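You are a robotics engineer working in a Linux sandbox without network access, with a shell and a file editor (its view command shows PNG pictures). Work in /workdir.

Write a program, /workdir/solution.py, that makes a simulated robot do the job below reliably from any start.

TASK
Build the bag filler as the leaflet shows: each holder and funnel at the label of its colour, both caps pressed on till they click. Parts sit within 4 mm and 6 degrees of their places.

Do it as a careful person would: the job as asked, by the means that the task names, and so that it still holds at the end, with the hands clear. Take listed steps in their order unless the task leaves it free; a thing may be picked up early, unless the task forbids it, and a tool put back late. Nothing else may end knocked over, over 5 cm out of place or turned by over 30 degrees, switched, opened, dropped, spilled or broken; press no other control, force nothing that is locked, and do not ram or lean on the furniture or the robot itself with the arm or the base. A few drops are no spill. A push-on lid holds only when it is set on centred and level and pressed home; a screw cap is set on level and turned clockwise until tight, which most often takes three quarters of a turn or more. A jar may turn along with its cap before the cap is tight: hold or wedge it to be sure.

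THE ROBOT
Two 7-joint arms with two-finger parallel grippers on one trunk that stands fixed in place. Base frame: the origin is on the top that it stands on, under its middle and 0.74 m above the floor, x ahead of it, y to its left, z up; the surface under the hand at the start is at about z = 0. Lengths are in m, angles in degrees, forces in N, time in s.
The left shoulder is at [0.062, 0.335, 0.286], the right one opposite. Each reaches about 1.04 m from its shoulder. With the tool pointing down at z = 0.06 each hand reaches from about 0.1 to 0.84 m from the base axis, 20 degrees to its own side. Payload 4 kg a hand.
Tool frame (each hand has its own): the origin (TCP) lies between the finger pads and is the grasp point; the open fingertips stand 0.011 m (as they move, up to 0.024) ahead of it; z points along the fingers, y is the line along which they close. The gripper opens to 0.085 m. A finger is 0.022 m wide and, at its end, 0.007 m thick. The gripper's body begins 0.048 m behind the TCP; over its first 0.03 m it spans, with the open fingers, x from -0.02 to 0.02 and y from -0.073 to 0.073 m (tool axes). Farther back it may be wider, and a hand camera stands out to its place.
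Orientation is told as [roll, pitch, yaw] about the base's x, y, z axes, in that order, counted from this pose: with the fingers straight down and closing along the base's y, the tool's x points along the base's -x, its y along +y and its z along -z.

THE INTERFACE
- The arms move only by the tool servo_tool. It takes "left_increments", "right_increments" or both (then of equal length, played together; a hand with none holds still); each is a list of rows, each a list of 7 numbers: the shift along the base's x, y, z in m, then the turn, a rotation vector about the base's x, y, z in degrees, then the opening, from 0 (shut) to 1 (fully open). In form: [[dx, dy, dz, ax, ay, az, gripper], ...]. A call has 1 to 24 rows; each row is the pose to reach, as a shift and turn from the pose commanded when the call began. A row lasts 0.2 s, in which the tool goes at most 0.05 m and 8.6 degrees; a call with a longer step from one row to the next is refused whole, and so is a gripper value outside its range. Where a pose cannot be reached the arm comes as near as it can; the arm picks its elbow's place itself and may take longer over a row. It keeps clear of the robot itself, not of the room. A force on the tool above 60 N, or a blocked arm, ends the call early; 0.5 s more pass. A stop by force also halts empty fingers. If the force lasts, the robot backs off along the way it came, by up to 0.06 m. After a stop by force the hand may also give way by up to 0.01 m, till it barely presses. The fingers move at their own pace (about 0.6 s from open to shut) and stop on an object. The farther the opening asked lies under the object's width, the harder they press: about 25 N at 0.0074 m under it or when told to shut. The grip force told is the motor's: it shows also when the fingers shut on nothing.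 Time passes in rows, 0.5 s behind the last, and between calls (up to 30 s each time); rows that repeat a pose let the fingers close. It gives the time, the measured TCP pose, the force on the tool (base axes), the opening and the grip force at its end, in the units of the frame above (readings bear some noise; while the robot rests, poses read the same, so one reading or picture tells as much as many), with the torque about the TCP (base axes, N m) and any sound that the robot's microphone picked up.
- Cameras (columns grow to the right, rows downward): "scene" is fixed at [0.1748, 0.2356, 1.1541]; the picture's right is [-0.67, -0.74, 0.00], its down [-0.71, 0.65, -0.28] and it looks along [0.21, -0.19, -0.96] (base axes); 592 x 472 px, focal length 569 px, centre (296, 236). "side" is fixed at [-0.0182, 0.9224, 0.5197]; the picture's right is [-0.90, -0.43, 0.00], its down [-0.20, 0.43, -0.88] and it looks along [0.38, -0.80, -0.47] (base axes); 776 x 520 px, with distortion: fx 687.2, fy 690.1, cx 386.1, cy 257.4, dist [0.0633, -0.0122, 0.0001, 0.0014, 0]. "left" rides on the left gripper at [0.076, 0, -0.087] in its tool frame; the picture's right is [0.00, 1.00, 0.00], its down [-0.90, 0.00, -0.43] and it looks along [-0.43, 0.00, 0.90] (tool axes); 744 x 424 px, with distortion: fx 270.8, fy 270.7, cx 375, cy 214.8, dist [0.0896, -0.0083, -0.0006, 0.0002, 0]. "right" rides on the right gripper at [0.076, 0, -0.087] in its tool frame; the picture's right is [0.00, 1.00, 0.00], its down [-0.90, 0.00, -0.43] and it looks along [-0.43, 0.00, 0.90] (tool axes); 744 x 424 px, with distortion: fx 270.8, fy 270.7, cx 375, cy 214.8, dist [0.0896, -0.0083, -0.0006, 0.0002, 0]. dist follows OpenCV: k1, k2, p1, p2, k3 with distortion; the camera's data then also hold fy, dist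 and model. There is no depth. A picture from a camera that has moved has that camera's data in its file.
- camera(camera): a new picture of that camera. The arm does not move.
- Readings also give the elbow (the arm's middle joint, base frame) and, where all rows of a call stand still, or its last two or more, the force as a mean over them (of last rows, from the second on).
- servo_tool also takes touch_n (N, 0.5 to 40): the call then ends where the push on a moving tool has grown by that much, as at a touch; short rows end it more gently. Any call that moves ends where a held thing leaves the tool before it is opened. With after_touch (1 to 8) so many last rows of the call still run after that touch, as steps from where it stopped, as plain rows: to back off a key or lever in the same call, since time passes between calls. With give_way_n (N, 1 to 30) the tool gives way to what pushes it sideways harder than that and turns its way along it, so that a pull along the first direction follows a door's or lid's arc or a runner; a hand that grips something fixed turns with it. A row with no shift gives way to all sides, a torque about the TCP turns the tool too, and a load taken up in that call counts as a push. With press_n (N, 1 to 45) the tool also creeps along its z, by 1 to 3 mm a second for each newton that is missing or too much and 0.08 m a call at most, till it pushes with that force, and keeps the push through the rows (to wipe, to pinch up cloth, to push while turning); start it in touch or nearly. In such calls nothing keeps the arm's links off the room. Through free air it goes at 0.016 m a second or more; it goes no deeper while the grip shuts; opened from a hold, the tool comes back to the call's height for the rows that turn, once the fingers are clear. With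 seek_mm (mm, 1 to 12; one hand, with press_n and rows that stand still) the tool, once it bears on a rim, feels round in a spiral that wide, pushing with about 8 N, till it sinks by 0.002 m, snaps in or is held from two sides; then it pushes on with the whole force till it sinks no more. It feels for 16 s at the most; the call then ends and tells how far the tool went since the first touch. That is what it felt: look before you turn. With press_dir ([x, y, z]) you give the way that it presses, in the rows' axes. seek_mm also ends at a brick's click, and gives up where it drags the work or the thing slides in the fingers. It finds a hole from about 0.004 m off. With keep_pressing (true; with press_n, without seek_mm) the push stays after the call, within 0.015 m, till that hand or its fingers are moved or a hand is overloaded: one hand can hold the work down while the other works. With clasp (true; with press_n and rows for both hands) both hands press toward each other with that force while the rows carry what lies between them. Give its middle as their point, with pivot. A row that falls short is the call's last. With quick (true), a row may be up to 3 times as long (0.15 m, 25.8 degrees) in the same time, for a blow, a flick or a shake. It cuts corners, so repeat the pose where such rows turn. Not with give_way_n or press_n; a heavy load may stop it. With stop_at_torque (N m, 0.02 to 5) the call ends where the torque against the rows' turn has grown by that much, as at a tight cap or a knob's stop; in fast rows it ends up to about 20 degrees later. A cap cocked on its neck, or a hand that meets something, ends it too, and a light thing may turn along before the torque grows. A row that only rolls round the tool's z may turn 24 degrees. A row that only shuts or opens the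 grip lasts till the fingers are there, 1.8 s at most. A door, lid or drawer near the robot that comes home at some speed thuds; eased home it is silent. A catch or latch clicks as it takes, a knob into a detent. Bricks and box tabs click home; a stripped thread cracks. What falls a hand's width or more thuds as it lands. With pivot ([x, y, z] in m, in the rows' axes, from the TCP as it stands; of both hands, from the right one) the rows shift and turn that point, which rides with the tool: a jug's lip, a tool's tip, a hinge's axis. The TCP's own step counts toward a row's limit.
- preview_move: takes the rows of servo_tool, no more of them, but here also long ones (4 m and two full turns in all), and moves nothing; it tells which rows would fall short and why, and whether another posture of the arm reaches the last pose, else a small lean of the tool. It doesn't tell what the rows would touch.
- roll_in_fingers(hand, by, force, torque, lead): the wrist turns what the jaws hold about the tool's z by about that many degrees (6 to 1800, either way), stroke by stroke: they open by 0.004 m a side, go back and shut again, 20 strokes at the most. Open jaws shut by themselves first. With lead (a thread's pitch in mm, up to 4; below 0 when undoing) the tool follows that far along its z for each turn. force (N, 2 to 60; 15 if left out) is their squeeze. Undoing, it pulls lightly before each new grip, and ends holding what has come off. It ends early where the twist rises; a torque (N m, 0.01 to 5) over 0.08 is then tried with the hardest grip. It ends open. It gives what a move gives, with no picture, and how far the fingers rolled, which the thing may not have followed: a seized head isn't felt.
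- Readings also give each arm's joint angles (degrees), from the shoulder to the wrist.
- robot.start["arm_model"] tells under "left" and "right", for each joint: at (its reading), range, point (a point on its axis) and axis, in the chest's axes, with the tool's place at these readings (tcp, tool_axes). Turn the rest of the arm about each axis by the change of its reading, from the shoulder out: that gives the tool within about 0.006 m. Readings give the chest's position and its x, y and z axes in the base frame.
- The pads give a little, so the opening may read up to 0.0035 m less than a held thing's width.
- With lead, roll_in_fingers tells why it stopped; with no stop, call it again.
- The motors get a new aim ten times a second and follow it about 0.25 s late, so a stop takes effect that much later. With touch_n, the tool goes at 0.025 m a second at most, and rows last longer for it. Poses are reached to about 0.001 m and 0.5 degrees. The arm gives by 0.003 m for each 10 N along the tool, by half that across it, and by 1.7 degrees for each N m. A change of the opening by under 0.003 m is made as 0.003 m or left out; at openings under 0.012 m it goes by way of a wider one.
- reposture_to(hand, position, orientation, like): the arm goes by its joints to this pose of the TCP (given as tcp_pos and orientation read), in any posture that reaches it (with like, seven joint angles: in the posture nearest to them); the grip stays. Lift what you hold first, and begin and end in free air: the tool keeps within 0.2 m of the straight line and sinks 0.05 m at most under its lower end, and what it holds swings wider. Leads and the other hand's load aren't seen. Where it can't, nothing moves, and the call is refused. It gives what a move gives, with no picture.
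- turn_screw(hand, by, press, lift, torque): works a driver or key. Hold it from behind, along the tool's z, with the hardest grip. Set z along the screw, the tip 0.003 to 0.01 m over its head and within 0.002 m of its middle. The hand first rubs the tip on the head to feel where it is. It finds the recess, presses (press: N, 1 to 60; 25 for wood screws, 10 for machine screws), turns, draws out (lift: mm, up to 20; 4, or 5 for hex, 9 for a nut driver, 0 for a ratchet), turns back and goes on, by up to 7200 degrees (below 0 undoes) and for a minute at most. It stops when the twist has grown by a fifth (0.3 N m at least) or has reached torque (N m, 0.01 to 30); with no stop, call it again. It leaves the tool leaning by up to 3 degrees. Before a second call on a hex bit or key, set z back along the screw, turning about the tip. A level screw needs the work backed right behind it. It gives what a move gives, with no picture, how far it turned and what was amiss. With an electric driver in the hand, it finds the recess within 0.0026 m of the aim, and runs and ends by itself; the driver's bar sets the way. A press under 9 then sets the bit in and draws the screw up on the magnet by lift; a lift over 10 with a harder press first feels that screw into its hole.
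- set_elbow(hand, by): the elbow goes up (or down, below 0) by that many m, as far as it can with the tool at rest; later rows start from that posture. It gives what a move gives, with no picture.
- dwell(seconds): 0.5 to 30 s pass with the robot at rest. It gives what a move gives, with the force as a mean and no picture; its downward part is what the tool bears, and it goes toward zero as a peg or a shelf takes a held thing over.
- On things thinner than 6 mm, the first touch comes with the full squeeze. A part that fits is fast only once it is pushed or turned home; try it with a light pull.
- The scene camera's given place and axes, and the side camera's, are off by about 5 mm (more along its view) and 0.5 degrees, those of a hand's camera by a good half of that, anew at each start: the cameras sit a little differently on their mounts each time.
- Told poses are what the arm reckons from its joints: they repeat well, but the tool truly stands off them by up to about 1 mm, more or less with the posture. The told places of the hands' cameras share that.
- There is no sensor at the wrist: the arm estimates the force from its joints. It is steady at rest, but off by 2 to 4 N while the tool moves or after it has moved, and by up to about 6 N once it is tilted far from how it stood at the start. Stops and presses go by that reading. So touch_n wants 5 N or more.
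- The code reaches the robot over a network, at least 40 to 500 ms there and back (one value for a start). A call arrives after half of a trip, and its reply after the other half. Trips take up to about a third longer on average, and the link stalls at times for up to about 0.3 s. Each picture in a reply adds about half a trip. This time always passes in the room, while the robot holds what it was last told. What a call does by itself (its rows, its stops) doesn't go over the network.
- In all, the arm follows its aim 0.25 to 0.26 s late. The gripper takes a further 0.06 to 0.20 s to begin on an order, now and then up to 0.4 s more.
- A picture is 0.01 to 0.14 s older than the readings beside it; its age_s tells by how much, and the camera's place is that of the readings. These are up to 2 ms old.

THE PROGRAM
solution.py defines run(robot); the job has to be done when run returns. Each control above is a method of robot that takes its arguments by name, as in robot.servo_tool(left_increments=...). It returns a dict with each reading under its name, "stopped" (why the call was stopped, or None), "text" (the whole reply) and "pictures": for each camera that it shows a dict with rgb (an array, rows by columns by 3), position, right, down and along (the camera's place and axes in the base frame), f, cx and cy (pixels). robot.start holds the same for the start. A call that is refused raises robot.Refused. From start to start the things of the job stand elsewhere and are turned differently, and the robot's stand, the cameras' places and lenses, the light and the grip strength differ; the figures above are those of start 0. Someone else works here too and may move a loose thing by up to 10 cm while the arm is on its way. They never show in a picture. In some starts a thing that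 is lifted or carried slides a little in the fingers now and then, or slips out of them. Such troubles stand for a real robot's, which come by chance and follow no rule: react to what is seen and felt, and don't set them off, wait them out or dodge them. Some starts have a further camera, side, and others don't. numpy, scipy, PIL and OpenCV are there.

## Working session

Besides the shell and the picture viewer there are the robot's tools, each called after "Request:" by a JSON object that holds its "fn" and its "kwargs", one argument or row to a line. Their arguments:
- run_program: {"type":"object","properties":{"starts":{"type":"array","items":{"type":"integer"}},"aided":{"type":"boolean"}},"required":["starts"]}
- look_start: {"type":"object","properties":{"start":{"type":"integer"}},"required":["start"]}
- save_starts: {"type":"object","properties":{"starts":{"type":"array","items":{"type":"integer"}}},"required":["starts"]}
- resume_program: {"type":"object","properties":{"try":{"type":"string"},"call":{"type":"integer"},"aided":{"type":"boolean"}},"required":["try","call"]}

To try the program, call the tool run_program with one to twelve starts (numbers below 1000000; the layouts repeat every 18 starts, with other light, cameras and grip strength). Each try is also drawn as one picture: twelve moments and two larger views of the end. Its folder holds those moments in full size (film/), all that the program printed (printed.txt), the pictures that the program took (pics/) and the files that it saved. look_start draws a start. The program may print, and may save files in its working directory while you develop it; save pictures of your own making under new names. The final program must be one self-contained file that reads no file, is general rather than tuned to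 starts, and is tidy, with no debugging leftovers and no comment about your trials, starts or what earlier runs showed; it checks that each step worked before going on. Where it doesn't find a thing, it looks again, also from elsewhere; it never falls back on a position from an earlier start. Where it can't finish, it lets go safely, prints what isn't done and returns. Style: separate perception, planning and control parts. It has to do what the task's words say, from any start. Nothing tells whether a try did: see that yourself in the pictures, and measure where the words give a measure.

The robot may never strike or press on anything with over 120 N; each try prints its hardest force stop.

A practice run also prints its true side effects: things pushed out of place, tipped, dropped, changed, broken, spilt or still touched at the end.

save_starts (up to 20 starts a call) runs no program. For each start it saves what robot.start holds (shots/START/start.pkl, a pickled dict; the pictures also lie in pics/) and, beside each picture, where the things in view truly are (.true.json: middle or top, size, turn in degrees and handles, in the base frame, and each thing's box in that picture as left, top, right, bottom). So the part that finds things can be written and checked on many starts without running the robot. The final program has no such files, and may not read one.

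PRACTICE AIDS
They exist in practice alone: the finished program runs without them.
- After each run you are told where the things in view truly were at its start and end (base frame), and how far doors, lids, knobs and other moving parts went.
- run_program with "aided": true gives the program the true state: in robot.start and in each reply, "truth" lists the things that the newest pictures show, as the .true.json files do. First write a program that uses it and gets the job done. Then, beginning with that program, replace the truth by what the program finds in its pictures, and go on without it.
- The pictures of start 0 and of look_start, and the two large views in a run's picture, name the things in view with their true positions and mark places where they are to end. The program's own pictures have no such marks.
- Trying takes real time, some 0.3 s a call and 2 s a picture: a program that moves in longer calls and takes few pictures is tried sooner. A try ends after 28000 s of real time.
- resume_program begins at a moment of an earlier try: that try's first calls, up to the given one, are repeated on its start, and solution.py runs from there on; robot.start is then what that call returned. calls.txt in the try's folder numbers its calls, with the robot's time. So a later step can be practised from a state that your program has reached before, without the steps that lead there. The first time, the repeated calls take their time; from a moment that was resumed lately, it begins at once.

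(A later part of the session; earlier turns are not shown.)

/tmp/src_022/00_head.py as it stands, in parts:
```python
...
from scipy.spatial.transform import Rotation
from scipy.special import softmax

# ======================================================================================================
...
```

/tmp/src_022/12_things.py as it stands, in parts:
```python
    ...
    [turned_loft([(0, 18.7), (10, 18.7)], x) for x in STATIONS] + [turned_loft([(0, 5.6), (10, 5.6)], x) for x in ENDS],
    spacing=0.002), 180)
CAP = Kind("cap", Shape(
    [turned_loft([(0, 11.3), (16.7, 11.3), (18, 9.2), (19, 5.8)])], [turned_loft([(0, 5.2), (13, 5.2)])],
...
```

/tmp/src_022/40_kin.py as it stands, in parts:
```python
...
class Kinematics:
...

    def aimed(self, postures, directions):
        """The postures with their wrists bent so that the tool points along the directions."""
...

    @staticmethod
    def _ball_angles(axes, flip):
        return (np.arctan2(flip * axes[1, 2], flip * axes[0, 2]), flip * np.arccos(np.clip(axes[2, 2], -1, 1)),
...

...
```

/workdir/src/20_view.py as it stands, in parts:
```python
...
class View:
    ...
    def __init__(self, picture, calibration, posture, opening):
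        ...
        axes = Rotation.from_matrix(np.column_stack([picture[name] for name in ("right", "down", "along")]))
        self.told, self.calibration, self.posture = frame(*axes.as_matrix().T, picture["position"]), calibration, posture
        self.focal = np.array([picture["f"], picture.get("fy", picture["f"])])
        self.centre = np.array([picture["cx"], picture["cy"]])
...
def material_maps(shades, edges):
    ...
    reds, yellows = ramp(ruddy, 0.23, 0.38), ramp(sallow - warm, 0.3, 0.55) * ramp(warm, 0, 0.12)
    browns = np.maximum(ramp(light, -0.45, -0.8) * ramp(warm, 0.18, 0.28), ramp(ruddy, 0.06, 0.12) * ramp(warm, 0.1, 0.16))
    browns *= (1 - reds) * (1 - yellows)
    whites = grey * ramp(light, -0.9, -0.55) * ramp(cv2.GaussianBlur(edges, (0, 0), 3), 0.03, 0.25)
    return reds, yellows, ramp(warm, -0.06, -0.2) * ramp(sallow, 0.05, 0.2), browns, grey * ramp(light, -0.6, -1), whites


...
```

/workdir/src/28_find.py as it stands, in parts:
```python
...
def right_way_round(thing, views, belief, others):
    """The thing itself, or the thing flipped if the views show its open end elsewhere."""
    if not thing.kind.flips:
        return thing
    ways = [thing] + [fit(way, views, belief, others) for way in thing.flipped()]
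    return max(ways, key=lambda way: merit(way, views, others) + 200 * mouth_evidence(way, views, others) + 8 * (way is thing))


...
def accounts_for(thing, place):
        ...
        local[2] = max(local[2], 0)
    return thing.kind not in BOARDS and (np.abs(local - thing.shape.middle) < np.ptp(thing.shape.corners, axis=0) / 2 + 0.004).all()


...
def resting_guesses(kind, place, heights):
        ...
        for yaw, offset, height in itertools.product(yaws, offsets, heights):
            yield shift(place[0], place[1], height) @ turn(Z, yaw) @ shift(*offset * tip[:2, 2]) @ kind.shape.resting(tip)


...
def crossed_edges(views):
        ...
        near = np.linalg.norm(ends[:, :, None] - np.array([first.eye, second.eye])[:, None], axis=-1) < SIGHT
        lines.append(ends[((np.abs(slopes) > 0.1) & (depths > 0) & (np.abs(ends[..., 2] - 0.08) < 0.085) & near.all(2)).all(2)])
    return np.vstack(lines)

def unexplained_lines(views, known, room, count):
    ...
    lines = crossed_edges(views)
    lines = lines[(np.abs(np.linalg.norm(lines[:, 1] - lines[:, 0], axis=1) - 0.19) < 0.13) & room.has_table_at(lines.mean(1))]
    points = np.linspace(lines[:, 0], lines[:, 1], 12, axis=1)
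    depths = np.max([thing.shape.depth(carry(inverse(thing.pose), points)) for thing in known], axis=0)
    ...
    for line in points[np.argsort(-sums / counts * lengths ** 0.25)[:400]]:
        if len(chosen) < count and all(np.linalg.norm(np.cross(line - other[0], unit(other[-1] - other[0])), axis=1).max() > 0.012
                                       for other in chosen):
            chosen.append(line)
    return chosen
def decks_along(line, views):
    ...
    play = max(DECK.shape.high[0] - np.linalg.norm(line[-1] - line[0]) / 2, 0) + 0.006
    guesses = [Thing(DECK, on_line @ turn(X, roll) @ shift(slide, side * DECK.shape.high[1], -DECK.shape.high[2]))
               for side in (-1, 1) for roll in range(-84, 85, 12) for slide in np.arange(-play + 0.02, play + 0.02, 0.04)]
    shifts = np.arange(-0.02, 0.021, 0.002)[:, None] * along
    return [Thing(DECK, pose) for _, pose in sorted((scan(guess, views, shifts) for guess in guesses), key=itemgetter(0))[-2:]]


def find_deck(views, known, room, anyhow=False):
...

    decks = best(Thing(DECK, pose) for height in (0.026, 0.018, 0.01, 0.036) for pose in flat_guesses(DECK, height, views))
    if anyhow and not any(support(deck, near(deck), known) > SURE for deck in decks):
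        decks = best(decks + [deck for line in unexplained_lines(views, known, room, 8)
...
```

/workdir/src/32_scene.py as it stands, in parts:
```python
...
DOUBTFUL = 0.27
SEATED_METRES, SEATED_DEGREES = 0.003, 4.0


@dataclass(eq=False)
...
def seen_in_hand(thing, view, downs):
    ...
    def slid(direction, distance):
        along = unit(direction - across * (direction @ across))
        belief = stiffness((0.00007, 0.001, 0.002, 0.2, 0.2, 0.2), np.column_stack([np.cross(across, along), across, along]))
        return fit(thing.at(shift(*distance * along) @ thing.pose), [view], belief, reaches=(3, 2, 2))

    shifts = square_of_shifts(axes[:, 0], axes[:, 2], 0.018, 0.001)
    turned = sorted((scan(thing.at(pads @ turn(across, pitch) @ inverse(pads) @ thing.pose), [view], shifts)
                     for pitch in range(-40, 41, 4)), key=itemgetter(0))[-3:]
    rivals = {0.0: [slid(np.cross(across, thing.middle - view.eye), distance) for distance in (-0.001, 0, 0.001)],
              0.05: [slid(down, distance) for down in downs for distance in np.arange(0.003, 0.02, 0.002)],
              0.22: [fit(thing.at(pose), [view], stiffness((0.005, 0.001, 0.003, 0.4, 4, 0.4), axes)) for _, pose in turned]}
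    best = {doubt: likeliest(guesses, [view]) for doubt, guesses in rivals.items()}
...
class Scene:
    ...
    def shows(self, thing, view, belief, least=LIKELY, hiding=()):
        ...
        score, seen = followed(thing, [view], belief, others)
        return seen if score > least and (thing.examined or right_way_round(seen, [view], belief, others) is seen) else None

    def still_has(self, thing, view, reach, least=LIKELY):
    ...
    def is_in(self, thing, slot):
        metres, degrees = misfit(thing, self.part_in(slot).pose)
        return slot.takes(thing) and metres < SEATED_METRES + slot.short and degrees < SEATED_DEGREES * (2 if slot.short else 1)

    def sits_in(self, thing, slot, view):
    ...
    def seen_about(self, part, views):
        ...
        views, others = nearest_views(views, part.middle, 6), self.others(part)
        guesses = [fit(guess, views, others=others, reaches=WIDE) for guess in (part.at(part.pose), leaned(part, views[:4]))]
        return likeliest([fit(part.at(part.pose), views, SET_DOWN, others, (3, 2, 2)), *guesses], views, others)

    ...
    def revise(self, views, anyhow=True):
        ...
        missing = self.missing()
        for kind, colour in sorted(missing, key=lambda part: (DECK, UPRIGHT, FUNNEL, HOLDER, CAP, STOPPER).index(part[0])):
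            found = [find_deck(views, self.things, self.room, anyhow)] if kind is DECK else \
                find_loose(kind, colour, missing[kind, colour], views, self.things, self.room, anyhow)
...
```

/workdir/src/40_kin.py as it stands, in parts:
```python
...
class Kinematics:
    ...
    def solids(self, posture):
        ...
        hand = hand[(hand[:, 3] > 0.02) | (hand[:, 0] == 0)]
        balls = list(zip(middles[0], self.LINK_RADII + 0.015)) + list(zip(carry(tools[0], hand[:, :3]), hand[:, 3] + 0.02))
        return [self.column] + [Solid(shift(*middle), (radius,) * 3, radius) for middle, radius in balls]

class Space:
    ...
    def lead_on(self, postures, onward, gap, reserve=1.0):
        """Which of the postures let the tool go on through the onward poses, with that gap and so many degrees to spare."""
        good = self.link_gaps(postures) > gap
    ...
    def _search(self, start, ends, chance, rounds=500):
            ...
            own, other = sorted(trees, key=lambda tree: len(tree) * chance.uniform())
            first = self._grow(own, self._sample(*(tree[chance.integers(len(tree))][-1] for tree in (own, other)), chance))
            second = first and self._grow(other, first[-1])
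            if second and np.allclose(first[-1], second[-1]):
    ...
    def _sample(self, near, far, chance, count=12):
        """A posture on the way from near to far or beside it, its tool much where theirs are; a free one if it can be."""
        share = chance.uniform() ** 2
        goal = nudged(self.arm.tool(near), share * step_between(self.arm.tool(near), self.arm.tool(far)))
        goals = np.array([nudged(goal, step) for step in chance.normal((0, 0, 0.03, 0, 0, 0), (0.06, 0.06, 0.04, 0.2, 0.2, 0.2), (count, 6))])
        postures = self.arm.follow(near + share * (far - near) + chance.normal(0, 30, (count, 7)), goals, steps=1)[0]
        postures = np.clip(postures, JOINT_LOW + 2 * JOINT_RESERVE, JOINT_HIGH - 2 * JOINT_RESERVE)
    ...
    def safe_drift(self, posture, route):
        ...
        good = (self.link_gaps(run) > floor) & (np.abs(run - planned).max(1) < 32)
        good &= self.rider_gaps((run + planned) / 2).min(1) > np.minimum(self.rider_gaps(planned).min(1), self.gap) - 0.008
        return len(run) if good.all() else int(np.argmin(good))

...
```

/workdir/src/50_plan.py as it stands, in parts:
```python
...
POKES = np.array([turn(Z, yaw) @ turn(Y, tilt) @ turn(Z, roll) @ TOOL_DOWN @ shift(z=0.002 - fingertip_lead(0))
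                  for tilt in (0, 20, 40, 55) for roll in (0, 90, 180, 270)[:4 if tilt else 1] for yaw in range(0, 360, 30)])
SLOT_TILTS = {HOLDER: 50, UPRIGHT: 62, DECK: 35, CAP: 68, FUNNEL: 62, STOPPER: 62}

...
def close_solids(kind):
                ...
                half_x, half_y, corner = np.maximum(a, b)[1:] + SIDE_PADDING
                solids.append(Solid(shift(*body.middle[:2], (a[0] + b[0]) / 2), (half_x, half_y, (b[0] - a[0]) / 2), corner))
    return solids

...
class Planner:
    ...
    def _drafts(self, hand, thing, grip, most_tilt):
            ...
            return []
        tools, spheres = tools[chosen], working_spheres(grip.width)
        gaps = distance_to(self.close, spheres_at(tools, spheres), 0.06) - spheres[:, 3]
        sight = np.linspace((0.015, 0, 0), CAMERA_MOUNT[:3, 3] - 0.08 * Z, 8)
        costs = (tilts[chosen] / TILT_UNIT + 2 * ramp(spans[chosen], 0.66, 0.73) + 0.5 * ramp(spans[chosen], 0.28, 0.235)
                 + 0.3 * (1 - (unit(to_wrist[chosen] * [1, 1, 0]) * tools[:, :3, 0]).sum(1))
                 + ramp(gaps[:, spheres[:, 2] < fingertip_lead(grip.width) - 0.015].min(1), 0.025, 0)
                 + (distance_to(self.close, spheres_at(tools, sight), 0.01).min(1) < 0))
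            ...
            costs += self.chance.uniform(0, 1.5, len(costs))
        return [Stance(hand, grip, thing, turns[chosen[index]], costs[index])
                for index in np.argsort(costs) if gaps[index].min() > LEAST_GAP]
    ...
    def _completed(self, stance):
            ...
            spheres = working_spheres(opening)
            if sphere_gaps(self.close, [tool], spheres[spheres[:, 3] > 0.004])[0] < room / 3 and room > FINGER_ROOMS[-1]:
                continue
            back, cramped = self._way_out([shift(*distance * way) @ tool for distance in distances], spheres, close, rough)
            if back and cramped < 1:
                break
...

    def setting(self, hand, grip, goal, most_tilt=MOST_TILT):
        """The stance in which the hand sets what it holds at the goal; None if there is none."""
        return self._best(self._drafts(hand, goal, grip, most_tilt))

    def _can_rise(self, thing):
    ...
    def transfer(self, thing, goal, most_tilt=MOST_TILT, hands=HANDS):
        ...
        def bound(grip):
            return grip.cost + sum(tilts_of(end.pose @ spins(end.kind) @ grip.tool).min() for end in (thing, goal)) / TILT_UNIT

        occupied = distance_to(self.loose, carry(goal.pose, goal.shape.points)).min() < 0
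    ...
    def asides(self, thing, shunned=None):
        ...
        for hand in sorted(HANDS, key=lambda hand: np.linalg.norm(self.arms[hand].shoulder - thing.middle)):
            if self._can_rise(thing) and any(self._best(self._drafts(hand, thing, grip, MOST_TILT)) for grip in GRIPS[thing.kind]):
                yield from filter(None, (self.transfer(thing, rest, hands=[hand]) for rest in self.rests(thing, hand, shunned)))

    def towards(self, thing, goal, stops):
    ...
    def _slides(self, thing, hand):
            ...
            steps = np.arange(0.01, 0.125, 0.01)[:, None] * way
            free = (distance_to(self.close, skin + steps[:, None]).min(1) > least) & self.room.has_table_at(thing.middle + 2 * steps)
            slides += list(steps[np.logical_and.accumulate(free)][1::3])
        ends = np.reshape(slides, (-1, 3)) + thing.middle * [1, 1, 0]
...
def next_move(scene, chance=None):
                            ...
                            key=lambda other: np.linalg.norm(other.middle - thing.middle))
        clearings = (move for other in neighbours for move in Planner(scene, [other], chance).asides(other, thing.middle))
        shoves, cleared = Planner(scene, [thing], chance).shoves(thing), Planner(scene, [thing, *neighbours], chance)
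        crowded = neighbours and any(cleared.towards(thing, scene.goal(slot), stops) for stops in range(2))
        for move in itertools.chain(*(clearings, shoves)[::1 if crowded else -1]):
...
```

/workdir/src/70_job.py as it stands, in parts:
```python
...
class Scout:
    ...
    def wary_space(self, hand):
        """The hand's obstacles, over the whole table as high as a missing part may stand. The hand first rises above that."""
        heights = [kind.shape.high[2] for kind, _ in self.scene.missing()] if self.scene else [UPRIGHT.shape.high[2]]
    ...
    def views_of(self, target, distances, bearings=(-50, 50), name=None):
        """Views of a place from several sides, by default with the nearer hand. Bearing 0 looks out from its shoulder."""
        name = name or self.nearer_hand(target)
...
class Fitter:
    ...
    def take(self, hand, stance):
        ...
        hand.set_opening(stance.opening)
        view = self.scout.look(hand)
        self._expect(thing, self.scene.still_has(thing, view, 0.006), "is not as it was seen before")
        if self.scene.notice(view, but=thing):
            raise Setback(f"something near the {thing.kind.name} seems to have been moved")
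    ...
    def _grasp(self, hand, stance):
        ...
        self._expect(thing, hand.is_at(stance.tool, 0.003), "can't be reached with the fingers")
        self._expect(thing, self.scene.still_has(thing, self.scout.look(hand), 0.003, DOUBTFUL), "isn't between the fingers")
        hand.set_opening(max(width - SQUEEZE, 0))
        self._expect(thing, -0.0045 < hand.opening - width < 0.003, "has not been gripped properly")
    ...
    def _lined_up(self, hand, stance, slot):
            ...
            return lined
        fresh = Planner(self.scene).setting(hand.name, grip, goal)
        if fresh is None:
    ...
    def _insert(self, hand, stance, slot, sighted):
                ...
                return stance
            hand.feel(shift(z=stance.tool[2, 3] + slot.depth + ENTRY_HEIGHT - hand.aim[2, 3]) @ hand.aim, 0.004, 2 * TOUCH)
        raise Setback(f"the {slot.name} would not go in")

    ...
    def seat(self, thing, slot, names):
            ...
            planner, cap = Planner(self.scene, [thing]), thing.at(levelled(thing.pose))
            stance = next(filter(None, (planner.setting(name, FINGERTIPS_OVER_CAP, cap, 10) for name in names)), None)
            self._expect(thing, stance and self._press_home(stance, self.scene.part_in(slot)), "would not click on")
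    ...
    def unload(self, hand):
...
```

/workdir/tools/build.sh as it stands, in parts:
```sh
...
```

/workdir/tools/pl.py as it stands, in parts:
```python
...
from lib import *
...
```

```bash
cd /workdir && cp -r src /tmp/src_pre_tidy && cat tools/ed.py && cat > /tmp/tidy.py <<'EOF'
import sys
sys.path.insert(0,'/workdir/tools')
from ed import *
f='20_view.py'
sub(f,'''        self.told, self.calibration, self.posture = frame(*axes.as_matrix().T, picture["position"]), calibration, posture
''','''        self.told = frame(*axes.as_matrix().T, picture["position"])
        self.calibration, self.posture = calibration, posture
''')
sub(f,'''    browns = np.maximum(ramp(light, -0.45, -0.8) * ramp(warm, 0.18, 0.28), ramp(ruddy, 0.06, 0.12) * ramp(warm, 0.1, 0.16))
''','''    greens, blacks = ramp(warm, -0.06, -0.2) * ramp(sallow, 0.05, 0.2), grey * ramp(light, -0.6, -1)
    browns = np.maximum(ramp(light, -0.45, -0.8) * ramp(warm, 0.18, 0.28),
                        ramp(ruddy, 0.06, 0.12) * ramp(warm, 0.1, 0.16))
''')
sub(f,'''    return reds, yellows, ramp(warm, -0.06, -0.2) * ramp(sallow, 0.05, 0.2), browns, grey * ramp(light, -0.6, -1), whites
''','''    return reds, yellows, greens, browns, blacks, whites
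''')
f='28_find.py'
sub(f,'''    if not thing.kind.flips:
        return thing
    ways = [thing] + [fit(way, views, belief, others) for way in thing.flipped()]
    return max(ways, key=lambda way: merit(way, views, others) + 200 * mouth_evidence(way, views, others) + 8 * (way is thing))
''','''    def worth(way):
        return merit(way, views, others) + 200 * mouth_evidence(way, views, others) + 8 * (way is thing)

    if not thing.kind.flips:
        return thing
    return max([thing] + [fit(way, views, belief, others) for way in thing.flipped()], key=worth)
''')
sub(f,'''    return thing.kind not in BOARDS and (np.abs(local - thing.shape.middle) < np.ptp(thing.shape.corners, axis=0) / 2 + 0.004).all()
''','''    return thing.kind not in BOARDS and ((local > thing.shape.low - 0.004) & (local < thing.shape.high + 0.004)).all()
''')
sub(f,'''            yield shift(place[0], place[1], height) @ turn(Z, yaw) @ shift(*offset * tip[:2, 2]) @ kind.shape.resting(tip)
''','''            yield shift(*place[:2], height) @ turn(Z, yaw) @ shift(*offset * tip[:2, 2]) @ kind.shape.resting(tip)
''')
sub(f,'''        lines.append(ends[((np.abs(slopes) > 0.1) & (depths > 0) & (np.abs(ends[..., 2] - 0.08) < 0.085) & near.all(2)).all(2)])
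''','''        sound = (np.abs(slopes) > 0.1) & (depths > 0) & (np.abs(ends[..., 2] - 0.08) < 0.085) & near.all(2)
        lines.append(ends[sound.all(2)])
''')
sub(f,'''    lines = lines[(np.abs(np.linalg.norm(lines[:, 1] - lines[:, 0], axis=1) - 0.19) < 0.13) & room.has_table_at(lines.mean(1))]
''','''    lengths = np.linalg.norm(lines[:, 1] - lines[:, 0], axis=1)
    lines = lines[(lengths > 0.06) & (lengths < 0.32) & room.has_table_at(lines.mean(1))]
''')
sub(f,'''        if len(chosen) < count and all(np.linalg.norm(np.cross(line - other[0], unit(other[-1] - other[0])), axis=1).max() > 0.012
                                       for other in chosen):
''','''        asides = (np.linalg.norm(np.cross(line - other[0], unit(other[-1] - other[0])), axis=1) for other in chosen)
        if len(chosen) < count and all(aside.max() > 0.012 for aside in asides):
''')
sub(f,'''    guesses = [Thing(DECK, on_line @ turn(X, roll) @ shift(slide, side * DECK.shape.high[1], -DECK.shape.high[2]))
               for side in (-1, 1) for roll in range(-84, 85, 12) for slide in np.arange(-play + 0.02, play + 0.02, 0.04)]
    shifts = np.arange(-0.02, 0.021, 0.002)[:, None] * along
    return [Thing(DECK, pose) for _, pose in sorted((scan(guess, views, shifts) for guess in guesses), key=itemgetter(0))[-2:]]
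''','''    slides, shifts = np.arange(0.02 - play, 0.02 + play, 0.04), np.arange(-0.02, 0.021, 0.002)[:, None] * along
    guesses = [Thing(DECK, on_line @ turn(X, roll) @ shift(slide, side * DECK.shape.high[1], -DECK.shape.high[2]))
               for side in (-1, 1) for roll in range(-84, 85, 12) for slide in slides]
    scanned = sorted((scan(guess, views, shifts) for guess in guesses), key=itemgetter(0))
    return [Thing(DECK, pose) for _, pose in scanned[-2:]]
''')
sub(f,'''    decks = best(Thing(DECK, pose) for height in (0.026, 0.018, 0.01, 0.036) for pose in flat_guesses(DECK, height, views))
''','''    decks = best(Thing(DECK, pose) for height in DECK.seen_at for pose in flat_guesses(DECK, height, views))
''')
sub('12_things.py','''    spacing=0.002), 180)
CAP''','''    spacing=0.002), 180, seen_at=(0.026, 0.018, 0.01, 0.036))
CAP''')
f='32_scene.py'
sub(f,'''        belief = stiffness((0.00007, 0.001, 0.002, 0.2, 0.2, 0.2), np.column_stack([np.cross(across, along), across, along]))
''','''        ways = np.column_stack([np.cross(across, along), across, along])
        belief = stiffness((0.00007, 0.001, 0.002, 0.2, 0.2, 0.2), ways)
''')
sub(f,'''    shifts = square_of_shifts(axes[:, 0], axes[:, 2], 0.018, 0.001)
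''','''    shifts = square_of_shifts(axes[:, 0], axes[:, 2], 0.018, 0.001)
    pivoting = stiffness((0.005, 0.001, 0.003, 0.4, 4, 0.4), axes)
''')
sub(f,'''[fit(thing.at(pose), [view], stiffness((0.005, 0.001, 0.003, 0.4, 4, 0.4), axes)) for _, pose in turned]}''','''[fit(thing.at(pose), [view], pivoting) for _, pose in turned]}''')
sub(f,'''        return seen if score > least and (thing.examined or right_way_round(seen, [view], belief, others) is seen) else None
''','''        if score > least and (thing.examined or right_way_round(seen, [view], belief, others) is seen):
            return seen
        return None
''')
sub(f,'''        return slot.takes(thing) and metres < SEATED_METRES + slot.short and degrees < SEATED_DEGREES * (2 if slot.short else 1)
''','''        most_degrees = SEATED_DEGREES * (2 if slot.short else 1)
        return slot.takes(thing) and metres < SEATED_METRES + slot.short and degrees < most_degrees
''')
sub(f,'''        guesses = [fit(guess, views, others=others, reaches=WIDE) for guess in (part.at(part.pose), leaned(part, views[:4]))]
''','''        guesses = [fit(guess, views, LOOSE, others, WIDE) for guess in (part.at(part.pose), leaned(part, views[:4]))]
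''')
sub(f,'''        for kind, colour in sorted(missing, key=lambda part: (DECK, UPRIGHT, FUNNEL, HOLDER, CAP, STOPPER).index(part[0])):
''','''        for kind, colour in sorted(missing, key=lambda part: LARGEST_FIRST.index(part[0])):
''')
sub(f,'''SEATED_METRES, SEATED_DEGREES = 0.003, 4.0
''','''SEATED_METRES, SEATED_DEGREES = 0.003, 4.0
LARGEST_FIRST = DECK, UPRIGHT, FUNNEL, HOLDER, CAP, STOPPER
''')
f='40_kin.py'
sub(f,'''        balls = list(zip(middles[0], self.LINK_RADII + 0.015)) + list(zip(carry(tools[0], hand[:, :3]), hand[:, 3] + 0.02))
''','''        balls = [*zip(middles[0], self.LINK_RADII + 0.015), *zip(carry(tools[0], hand[:, :3]), hand[:, 3] + 0.02)]
''')
sub(f,'''"""Which of the postures let the tool go on through the onward poses, with that gap and so many degrees to spare."""''','''"""Which postures let the tool go on through the onward poses, with that gap and so many degrees to spare."""''')
sub(f,'''            first = self._grow(own, self._sample(*(tree[chance.integers(len(tree))][-1] for tree in (own, other)), chance))
''','''            near, far = (tree[chance.integers(len(tree))][-1] for tree in (own, other))
            first = self._grow(own, self._sample(near, far, chance))
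''')
sub(f,'''"""A posture on the way from near to far or beside it, its tool much where theirs are; a free one if it can be."""''','''"""A posture on or beside the way from near to far, its tool much where theirs are; a free one if it can be."""''')
sub(f,'''        goals = np.array([nudged(goal, step) for step in chance.normal((0, 0, 0.03, 0, 0, 0), (0.06, 0.06, 0.04, 0.2, 0.2, 0.2), (count, 6))])
''','''        steps = chance.normal((0, 0, 0.03, 0, 0, 0), (0.06, 0.06, 0.04, 0.2, 0.2, 0.2), (count, 6))
        goals = np.array([nudged(goal, step) for step in steps])
''')
sub(f,'''        good &= self.rider_gaps((run + planned) / 2).min(1) > np.minimum(self.rider_gaps(planned).min(1), self.gap) - 0.008
''','''        rider_floor = np.minimum(self.rider_gaps(planned).min(1), self.gap) - 0.008
        good &= self.rider_gaps((run + planned) / 2).min(1) > rider_floor
''')
f='50_plan.py'
sub(f,'''                  for tilt in (0, 20, 40, 55) for roll in (0, 90, 180, 270)[:4 if tilt else 1] for yaw in range(0, 360, 30)])
''','''                  for tilt in (0, 20, 40, 55) for roll in ((0, 90, 180, 270) if tilt else (0,))
                  for yaw in range(0, 360, 30)])
''')
sub(f,'''                solids.append(Solid(shift(*body.middle[:2], (a[0] + b[0]) / 2), (half_x, half_y, (b[0] - a[0]) / 2), corner))
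''','''                middle = shift(*body.middle[:2], (a[0] + b[0]) / 2)
                solids.append(Solid(middle, (half_x, half_y, (b[0] - a[0]) / 2), corner))
''')
sub(f,'''        costs = (tilts[chosen] / TILT_UNIT + 2 * ramp(spans[chosen], 0.66, 0.73) + 0.5 * ramp(spans[chosen], 0.28, 0.235)
                 + 0.3 * (1 - (unit(to_wrist[chosen] * [1, 1, 0]) * tools[:, :3, 0]).sum(1))
''','''        costs = (tilts / TILT_UNIT + 2 * ramp(spans, 0.66, 0.73) + 0.5 * ramp(spans, 0.28, 0.235)
                 + 0.3 * (1 - (unit(to_wrist * [1, 1, 0]) * tools[:, :3, 0]).sum(1))
''')
sub(f,'''        tools, spheres = tools[chosen], working_spheres(grip.width)
''','''        turns, tools, to_wrist, spans, tilts = (each[chosen] for each in (turns, tools, to_wrist, spans, tilts))
        spheres = working_spheres(grip.width)
''')
sub(f,'''turns[chosen[index]], costs[index])''','''turns[index], costs[index])''')
sub(f,'''            if sphere_gaps(self.close, [tool], spheres[spheres[:, 3] > 0.004])[0] < room / 3 and room > FINGER_ROOMS[-1]:
                continue
            back, cramped = self._way_out([shift(*distance * way) @ tool for distance in distances], spheres, close, rough)
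''','''            tightest = sphere_gaps(self.close, [tool], spheres[spheres[:, 3] > 0.004])[0]
            if tightest < room / 3 and room > FINGER_ROOMS[-1]:
                continue
            retreat = [shift(*distance * way) @ tool for distance in distances]
            back, cramped = self._way_out(retreat, spheres, close, rough)
''')
sub(f,'''            return grip.cost + sum(tilts_of(end.pose @ spins(end.kind) @ grip.tool).min() for end in (thing, goal)) / TILT_UNIT
''','''            least_tilts = (tilts_of(end.pose @ spins(end.kind) @ grip.tool).min() for end in (thing, goal))
            return grip.cost + sum(least_tilts) / TILT_UNIT
''')
sub(f,'''            if self._can_rise(thing) and any(self._best(self._drafts(hand, thing, grip, MOST_TILT)) for grip in GRIPS[thing.kind]):
                yield from filter(None, (self.transfer(thing, rest, hands=[hand]) for rest in self.rests(thing, hand, shunned)))
''','''            if self._can_rise(thing) and any(self.stance(hand, grip, thing) for grip in GRIPS[thing.kind]):
                rests = self.rests(thing, hand, shunned)
                yield from filter(None, (self.transfer(thing, rest, hands=[hand]) for rest in rests))
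''')
sub(f,'''    def setting(self, hand, grip, goal, most_tilt=MOST_TILT):
        """The stance in which the hand sets what it holds at the goal; None if there is none."""
        return self._best(self._drafts(hand, goal, grip, most_tilt))
''','''    def stance(self, hand, grip, thing, most_tilt=MOST_TILT):
        """The best stance in which the hand takes or sets the thing, at its pose, in that grip; None if it can't."""
        return self._best(self._drafts(hand, thing, grip, most_tilt))
''')
sub(f,'''            free = (distance_to(self.close, skin + steps[:, None]).min(1) > least) & self.room.has_table_at(thing.middle + 2 * steps)
''','''            free = distance_to(self.close, skin + steps[:, None]).min(1) > least
            free &= self.room.has_table_at(thing.middle + 2 * steps)
''')
sub(f,'''        clearings = (move for other in neighbours for move in Planner(scene, [other], chance).asides(other, thing.middle))
''','''        clearings = (move for other in neighbours
                     for move in Planner(scene, [other], chance).asides(other, thing.middle))
''')
f='70_job.py'
sub(f,'''"""The hand's obstacles, over the whole table as high as a missing part may stand. The hand first rises above that."""''','''"""The hand's obstacles, and the whole table as high as a missing part may stand; the hand rises above that."""''')
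sub(f,'''"""Views of a place from several sides, by default with the nearer hand. Bearing 0 looks out from its shoulder."""''','''"""Views of a place from several sides, by default with the nearer hand; bearing 0 faces from its shoulder."""''')
sub(f,'''        self._expect(thing, self.scene.still_has(thing, self.scout.look(hand), 0.003, DOUBTFUL), "isn't between the fingers")
''','''        view = self.scout.look(hand)
        self._expect(thing, self.scene.still_has(thing, view, 0.003, DOUBTFUL), "isn't between the fingers")
''')
sub(f,'''            hand.feel(shift(z=stance.tool[2, 3] + slot.depth + ENTRY_HEIGHT - hand.aim[2, 3]) @ hand.aim, 0.004, 2 * TOUCH)
''','''            rise = stance.tool[2, 3] + slot.depth + ENTRY_HEIGHT - hand.aim[2, 3]
            hand.feel(shift(z=rise) @ hand.aim, 0.004, 2 * TOUCH)
''')
sub(f,'''Planner(self.scene).setting(hand.name, grip, goal)''','''Planner(self.scene).stance(hand.name, grip, goal)''')
sub(f,'''planner.setting(name, FINGERTIPS_OVER_CAP''','''planner.stance(name, FINGERTIPS_OVER_CAP''')
sub(f,'''planner.setting(hand.name, load.grip, place)''','''planner.stance(hand.name, load.grip, place)''')
EOF
python3 /tmp/tidy.py && awk 'length>120 {print FILENAME":"FNR":"$0}' src/*.py; grep -n "\.setting(" src/*.py tools/*.py; cat tools/dbg.py | head -150
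```

```text
def sub(f,a,b):
    f='/workdir/src/'+f;s=open(f).read();assert s.count(a)==1,(f,a,s.count(a));open(f,'w').write(s.replace(a,b))
def between(f,a,b,new):
    f='/workdir/src/'+f;s=open(f).read();assert s.count(a)==1,(f,a,s.count(a));i=s.index(a);j=s.index(b,i+1) if b else len(s);open(f,'w').write(s[:i]+new+s[j:])


# ---------------- development hooks (not part of the final file)
import pickle,time,traceback,resource
_LOG=open('log.txt','w');_VIEWS=[];_S={'truth':[],'n':0,'job':None,'t0':time.time()}
def L(*a): print(*a,file=_LOG,flush=True)
def _mm(v): return np.round(np.asarray(v)*1000,1).tolist()
_KN={'filler base':BASE,'funnel deck':DECK,'locking cap':CAP,'upright':UPRIGHT,'stopper':STOPPER}
def _err(thing):
    c=[t for t in _S['truth'] if (_KN.get(t['name']) or {'holder':HOLDER,'funnel':FUNNEL}.get(t['name'].split()[-1])) is thing.kind]
    if not c: return ''
    t=min(c,key=lambda t:np.linalg.norm(thing.middle-t['centre']))
    return f"err{_mm(thing.middle-t['centre'])} tilt {angle_between(thing.pose[:3,2],Z):.1f}/{t['tilt']}"+(f" dyaw {(heading(thing.pose[:,0])-t['yaw']+90)%180-90:.1f}" if thing.kind.period else '')
_call=Link.call
def _logged(s,c,**a):
    t=s.readings['time'];_S['n']+=1;h=a.get('hand') or ('left' if 'left_increments' in a else 'right')
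    try: o=_call(s,c,**a)
    except s.robot.Refused as e: L('   REFUSED',c,str(e)[:200]);raise
    L('  ',_S['n'],c[:5],h[0],len(a.get(h+'_increments',[])),{k:v for k,v in a.items() if 'incr' not in k and k not in('hand','position','orientation','like')} or '',f"t{o['time']:.0f}",_mm(_S['hands'][h].pose[:3,3]),'F',o[h+'_force'],'w',round(o[h+'_grip_width']*1000,1),(o['stopped'] or '').split(': ',1)[-1].replace('the force on the tool changed by as much as was asked','TOUCH').split('; the comm')[0][:150],{k:v for k,v in o.items() if k not in _KEYS and 'allow' not in k and 'mean' not in k and 'stopped' not in k and 'so far' not in k} or '')
    return o
Link.call=_logged
def _look(s,hand):
    o=s.link.robot.camera(camera=hand.name);_S['n']+=1;_S['truth']=o.get('truth') or [];p=o['pictures'][hand.name]
    _VIEWS.append(dict(n=_S['n'],tag=traceback.extract_stack()[-2].name,hand=hand.name,pic={**p,'rgb':cv2.imencode('.png',np.asarray(p['rgb'],np.uint8))[1]},truth=o.get('truth'),w=hand.opening,tool=hand.pose,q={k:h.posture for k,h in s.hands.items()},errors=hand.calibration.errors.copy(),
        things=[(t.kind.name,t.pose.copy(),t.colour) for t in s.scene.things] if s.scene else [],load=hand.load and (hand.load.thing.kind.name,hand.pose@inverse(hand.load.grip.tool),hand.load.thing.colour)))
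    L('  ',_S['n'],'LOOK',hand.name[0],'view',len(_VIEWS)-1,_VIEWS[-1]['tag'])
    return hand.view(p)
Scout.look=_look
def _wrap(name):
    f=globals()[name]
    def g(thing,*a,**k):
        sc,seen=f(thing,*a,**k);L('     ',name,thing.kind.name,round(float(sc),2),'moved',_mm(seen.middle-thing.middle),round(apart(seen.pose,thing.pose)[1],1),_err(seen));return sc,seen
    globals()[name]=g
_wrap('followed')
_sih=seen_in_hand
def seen_in_hand(thing,view,downs):
    seen=_sih(thing,view,downs);L('      inhand',thing.kind.name,round(float(support(seen,[view])),2),'moved',_mm(seen.middle-thing.middle),round(apart(seen.pose,thing.pose)[1],1),_err(seen));return seen
_nt=next_move
def next_move(scene,chance=None):
    t0=time.process_time();tr=_nt(scene,chance)
    if isinstance(tr,Shove): L('PLAN call',_S['n'],'SHOVE',tr.thing.kind.name,tr.thing.middle.round(3),tr.hand,'tilt %.0f'%tilts_of(tr.start),_mm((tr.end-tr.start)[:2,3]),'cpu %.0f'%(time.process_time()-t0))
    elif tr: a,b=tr.taking,tr.setting;L('PLAN call',_S['n'],tr.thing.colour,tr.thing.kind.name,tr.thing.middle.round(3),'->',tr.slot.name if tr.slot else b.thing.middle.round(3),a.hand,'grip',GRIPS[a.thing.kind].index(a.grip)//24,f"tilts {tilts_of(a.tool):.0f}/{tilts_of(b.tool):.0f} cpu {time.process_time()-t0:.0f} MB {resource.getrusage(0).ru_maxrss//1024} real {time.time()-_S['t0']:.0f}")
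    return tr
_si=Setback.__init__
def _si2(s,r,place=None): _si(s,r,place);L('SETBACK',r)
Setback.__init__=_si2
_run=run
def run(robot):
    global _KEYS
    _KEYS=set(robot.start)
    try: _run(robot)
    finally:
        pickle.dump(_VIEWS,open('views.pkl','wb'));print('calls',_S['n'],'views',len(_VIEWS),'cpu',round(time.process_time()),'real',round(time.time()-_S['t0']),'MB',resource.getrusage(0).ru_maxrss//1024)
_idf=Scene.identify
def _idf2(s,thing,views):
    t0=time.process_time();_idf(s,thing,views);r=thing in s.loose;L('IDENT',thing.kind.name,r,len(views),'views',thing.middle.round(3),'sup %.2f'%support(thing,views,s.others(thing)),_err(thing),'cpu %.0f'%(time.process_time()-t0));return r
Scene.identify=_idf2
_rev=Scene.revise
def _rev2(s,views,anyhow=True):
    t0=time.process_time();old=list(s.things);_rev(s,views,anyhow)
    L('REVISE',len(views),'views cpu %.0f'%(time.process_time()-t0),'gone',[t.kind.name for t in old if t not in s.things],'new',[(t.kind.name,t.middle.round(3).tolist(),round(float(support(t,nearest_views(views,t.middle,6),s.others(t))),2),_err(t),t.doubted) for t in s.things if t not in old and (len(old)>4 or t.doubted)][:4],'missing',[k.name for k,_ in s.missing()])
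Scene.revise=_rev2

_low=Space.lowered
def _low2(s,start,route):
    r=_low(s,start,route);f=lambda q:(s.arm.chain(q)[0][:,2,3]*1000).round()
    L('      lowered mean z %.0f -> %.0f'%(f(route).mean(),f(r).mean()),len(route),len(r));return r
Space.lowered=_low2
_notice=Scene.notice
def _notice2(s,view,but=None):
    r=_notice(s,view,but)
    if r: L('NOTICE',[(t.kind.name,t.middle.round(3).tolist(),_err(t)) for t in s.things if t.doubted and t is not but])
    return r
Scene.notice=_notice2

_sci=Scout.__init__
def _sci2(s,robot): _sci(s,robot);_S['hands']=s.hands
Scout.__init__=_sci2
_sa=Scene.seen_about
def _sa2(s,part,views):
    seen=_sa(s,part,views);m,d=misfit(seen,part.pose);L('REVIEW',part.kind.name,'%.1f/%.0f sup %.2f'%(m*1e3,d,support(seen,nearest_views(views,part.middle,6),s.others(part))),_err(seen));return seen
Scene.seen_about=_sa2
```

```bash
cd /workdir && export OMP_NUM_THREADS=1 && tools/build.sh final && cat > tools/unused.py <<'EOF'
import ast,re,sys,builtins,symtable
s=open('/workdir/solution.py').read();t=ast.parse(s)
defs=[]
for n in ast.walk(t):
    if isinstance(n,(ast.FunctionDef,ast.ClassDef)): defs.append(n.name)
    elif isinstance(n,(ast.Import,ast.ImportFrom)): defs+=[(a.asname or a.name) for a in n.names]
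for n in t.body+[b for c in t.body if isinstance(c,ast.ClassDef) for b in c.body]:
    if isinstance(n,(ast.Assign,ast.AnnAssign)):
        for tg in (n.targets if isinstance(n,ast.Assign) else [n.target]):
            defs+=[x.id for x in ast.walk(tg) if isinstance(x,ast.Name)]
used=set()
for n in ast.walk(t):
    if isinstance(n,ast.Name) and isinstance(n.ctx,ast.Load): used.add(n.id)
    elif isinstance(n,ast.Attribute) and isinstance(n.ctx,ast.Load): used.add(n.attr)
print('unused',[d for d in defs if d not in used and not d.startswith('__')])
print('attrs only stored',{n.attr for n in ast.walk(t) if isinstance(n,ast.Attribute) and isinstance(n.ctx,ast.Store)}-used)
top=symtable.symtable(s,'s','exec');g={x.get_name() for x in top.get_symbols() if x.is_assigned() or x.is_imported() or x.is_namespace()}
def walk(tb):
    for x in tb.get_symbols():
        if x.is_global() and x.is_referenced() and x.get_name() not in g and not hasattr(builtins,x.get_name()): print('UNDEFINED',x.get_name(),tb.get_name())
    for c in tb.get_children(): walk(c)
walk(top)
for f in ast.walk(t):
    if isinstance(f,ast.FunctionDef):
        ld={n.id for n in ast.walk(f) if isinstance(n,ast.Name) and isinstance(n.ctx,ast.Load)}
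        st={n.id for n in ast.walk(f) if isinstance(n,ast.Name) and isinstance(n.ctx,ast.Store)}|{a.arg for a in f.args.args}
        u=st-ld-{'_','self'}
        if u: print('unused local',f.name,u)
EOF
python3 tools/unused.py && python3 -c "import solution"; python3 tools/t_plan.py 2>&1 | tail -20
```

```text
2738 solution.py
unused ['softmax', 'aimed']
attrs only stored set()
unused local flat_guesses {'score'}
unused local judge {'good'}
```

```bash
cd /workdir && export OMP_NUM_THREADS=1 && python3 - <<'EOF'
import sys
sys.path.insert(0,'/workdir/tools')
from ed import *
sub('00_head.py','from scipy.special import softmax\n','')
between('40_kin.py','    def aimed(self','    @staticmethod\n    def _ball_angles','')
EOF
tools/build.sh final && python3 tools/unused.py; cat tools/t_plan.py | head -40; grep -n "^# ====" -B3 solution.py | grep -v "====" | head -80
```

```text
2730 solution.py
unused []
attrs only stored set()
unused local flat_guesses {'score'}
unused local judge {'good'}
from t_find2 import *
def scene_of(s):
    d=pickle.load(open(f'/workdir/view/scene{s}.pkl','rb'))
    K={k.name:k for k in vars(M).values() if isinstance(k,M.Kind)};things=[M.Thing(K[n],p,c) for n,p,c in d['things']]
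    sc=M.Scene.__new__(M.Scene);sc.room=M.Room(*d['room']);sc.base=things[0];sc.steps=M.leaflet_steps(M.COLOURS);sc.slots=[x for st in sc.steps for x in st]
    sc.fixtures=[t for t in things if t.kind in (*M.BOARDS,M.LEAFLET)];sc.loose=[M.rested(t) for t in things[1:] if t not in sc.fixtures];sc.seated={}
    return sc
def desc(tr):
    a,b=tr.taking,tr.setting;return f"{a.hand[0]}{M.GRIPS[a.thing.kind].index(a.grip)//24}:{M.tilts_of(a.tool):.0f}/{M.tilts_of(b.tool):.0f}"+(f" o{(a.opening-a.grip.width)*500:.0f}/{(b.opening-a.grip.width)*500:.0f}" if min(a.opening,b.opening)-a.grip.width<0.019 else '')
if __name__=='__main__':
  for s in map(int,sys.argv[1:]):
    sc=scene_of(s);out=[];T0=time.time()
    for t in sc.loose:
        if (t.kind is M.CAP and t.pose[2,2]<-0.5): t.pose=M.shift(*t.middle[:2],0.008)
    for i in range(25):
        if not sc.open_slots(): break
        t0=time.time();tr=M.next_move(sc)
        if not tr: out.append('FAIL '+sc.open_slots()[0].name);break
        thing=tr.thing;tilt=M.angle_between(thing.pose[:3,2],M.Z);txt=desc(tr);thing.pose=tr.setting.thing.pose
        if tr.slot: sc.loose.remove(thing);sc.seated[tr.slot]=thing
        else: txt+=f'>{thing.middle[:2].round(2)}t{M.angle_between(thing.pose[:3,2],M.Z):.0f}'
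        if txt[2:]!=':0/0' or time.time()-t0>3: out.append(f"{thing.kind.name[0]}{thing.colour[:1]}[{tilt:.0f}] {txt}"+(f' {time.time()-t0:.0f}s' if time.time()-t0>3 else ''))
    print('==',s,f'{time.time()-T0:.0f}s',' | '.join(out),flush=True)
17-from scipy.linalg import block_diag
18-from scipy.spatial.transform import Rotation
19-
21-# Geometry
--
145-    return nearest.reshape(points.shape[:-1])
146-
147-
149-# Models: shapes
--
251-        return chosen, rim[chosen] | self.printed[chosen]
252-
253-
255-# Models: the things of the job (sizes in mm, each about the middle of its underside)
--
319-BOARDS = FUNNEL_BOARD, FRAME_BOARD
320-LEAFLET = Kind("leaflet", Shape([slab(420, 324, (0, 4))], spacing=0.004), 360, (turn(X, 54),))
321-
323-# Perception: pictures
--
487-    lengths = ndimage.uniform_filter1d(support.sum(1) * 0.01, 3)
488-    return offsets[np.argmax(lengths)] + 0.0135 if lengths.max() > 0.1 else None
489-
491-# Perception: fitting shapes to the edges in pictures
--
647-    return [sighting for sighting in found if len(sighting) >= least]
648-
649-
651-# Perception: finding things
--
1135-    return Room(find_wall(views, X, (0.56, 0.9)) or 0.62, -(find_wall(views, -Y, (0.42, 0.95)) or 0.49))
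1136-
1137-
1139-# Perception: the state of the job
--
1409-        if support(seen, views, others) < LIKELY or not self.room.has_table_at(seen.middle):
1410-            self.loose.remove(thing)
1411-
1413-# Planning: the arm's kinematics and its room
--
1745-
1746-
1747-
1749-# Planning: grasps and transfers
--
2107-            @ shift(*-(CAMERA_MOUNT[:3, 3] + distance * sight)) for distance, aside, lean in choices]
2108-
2109-
2111-# Control: one hand
--
2308-        return arrived()
2309-
2310-
2312-# Control: looking and getting about
--
2448-        return views
2449-
2450-
2452-# Control: taking and setting parts
--
2637-            self._release(hand, load.origin, hand.pose @ inverse(load.grip.tool))
2638-
2639-
2641-# Control: the job
```

```bash
cd /workdir && export OMP_NUM_THREADS=1 && python3 - <<'EOF'
import glob
for i,f in enumerate(sorted(glob.glob('src/*.py'))):
    s=open(f).read().strip('\n')+'\n'
    if i: s='\n\n'+s
    open(f,'w').write(s)
EOF
tools/build.sh final && python3 tools/unused.py && python3 -c "import solution" && cp solution.py /tmp/final_a.py && ls view/scene*.pkl | head -3 && cd tools && timeout 300 python3 t_plan.py 0 1 2 2>&1 | tail
```

```text
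2732 solution.py
unused []
attrs only stored set()
unused local flat_guesses {'score'}
unused local judge {'good'}
view/scene0.pkl
view/scene1.pkl
view/scene10.pkl
== 0 13s hg[12] l0:9/15 | hr[15] r0:30/45 | cb[0] l2:30/30 | sw[0] r0:15/15 3s | sw[0] r0:15/15 5s
== 1 14s cb[0] l1:15/15 | sw[0] r0:15/15 4s
== 2 29s hr[0] r0:15/15 | cb[23] l1:23/0 | sw[0] l0:15/15 6s | sw[0] r0:15/15 9s | sw[97] r1:8/9>[ 0.42 -0.45]t96 9s | sw[96] l3:51/45
```

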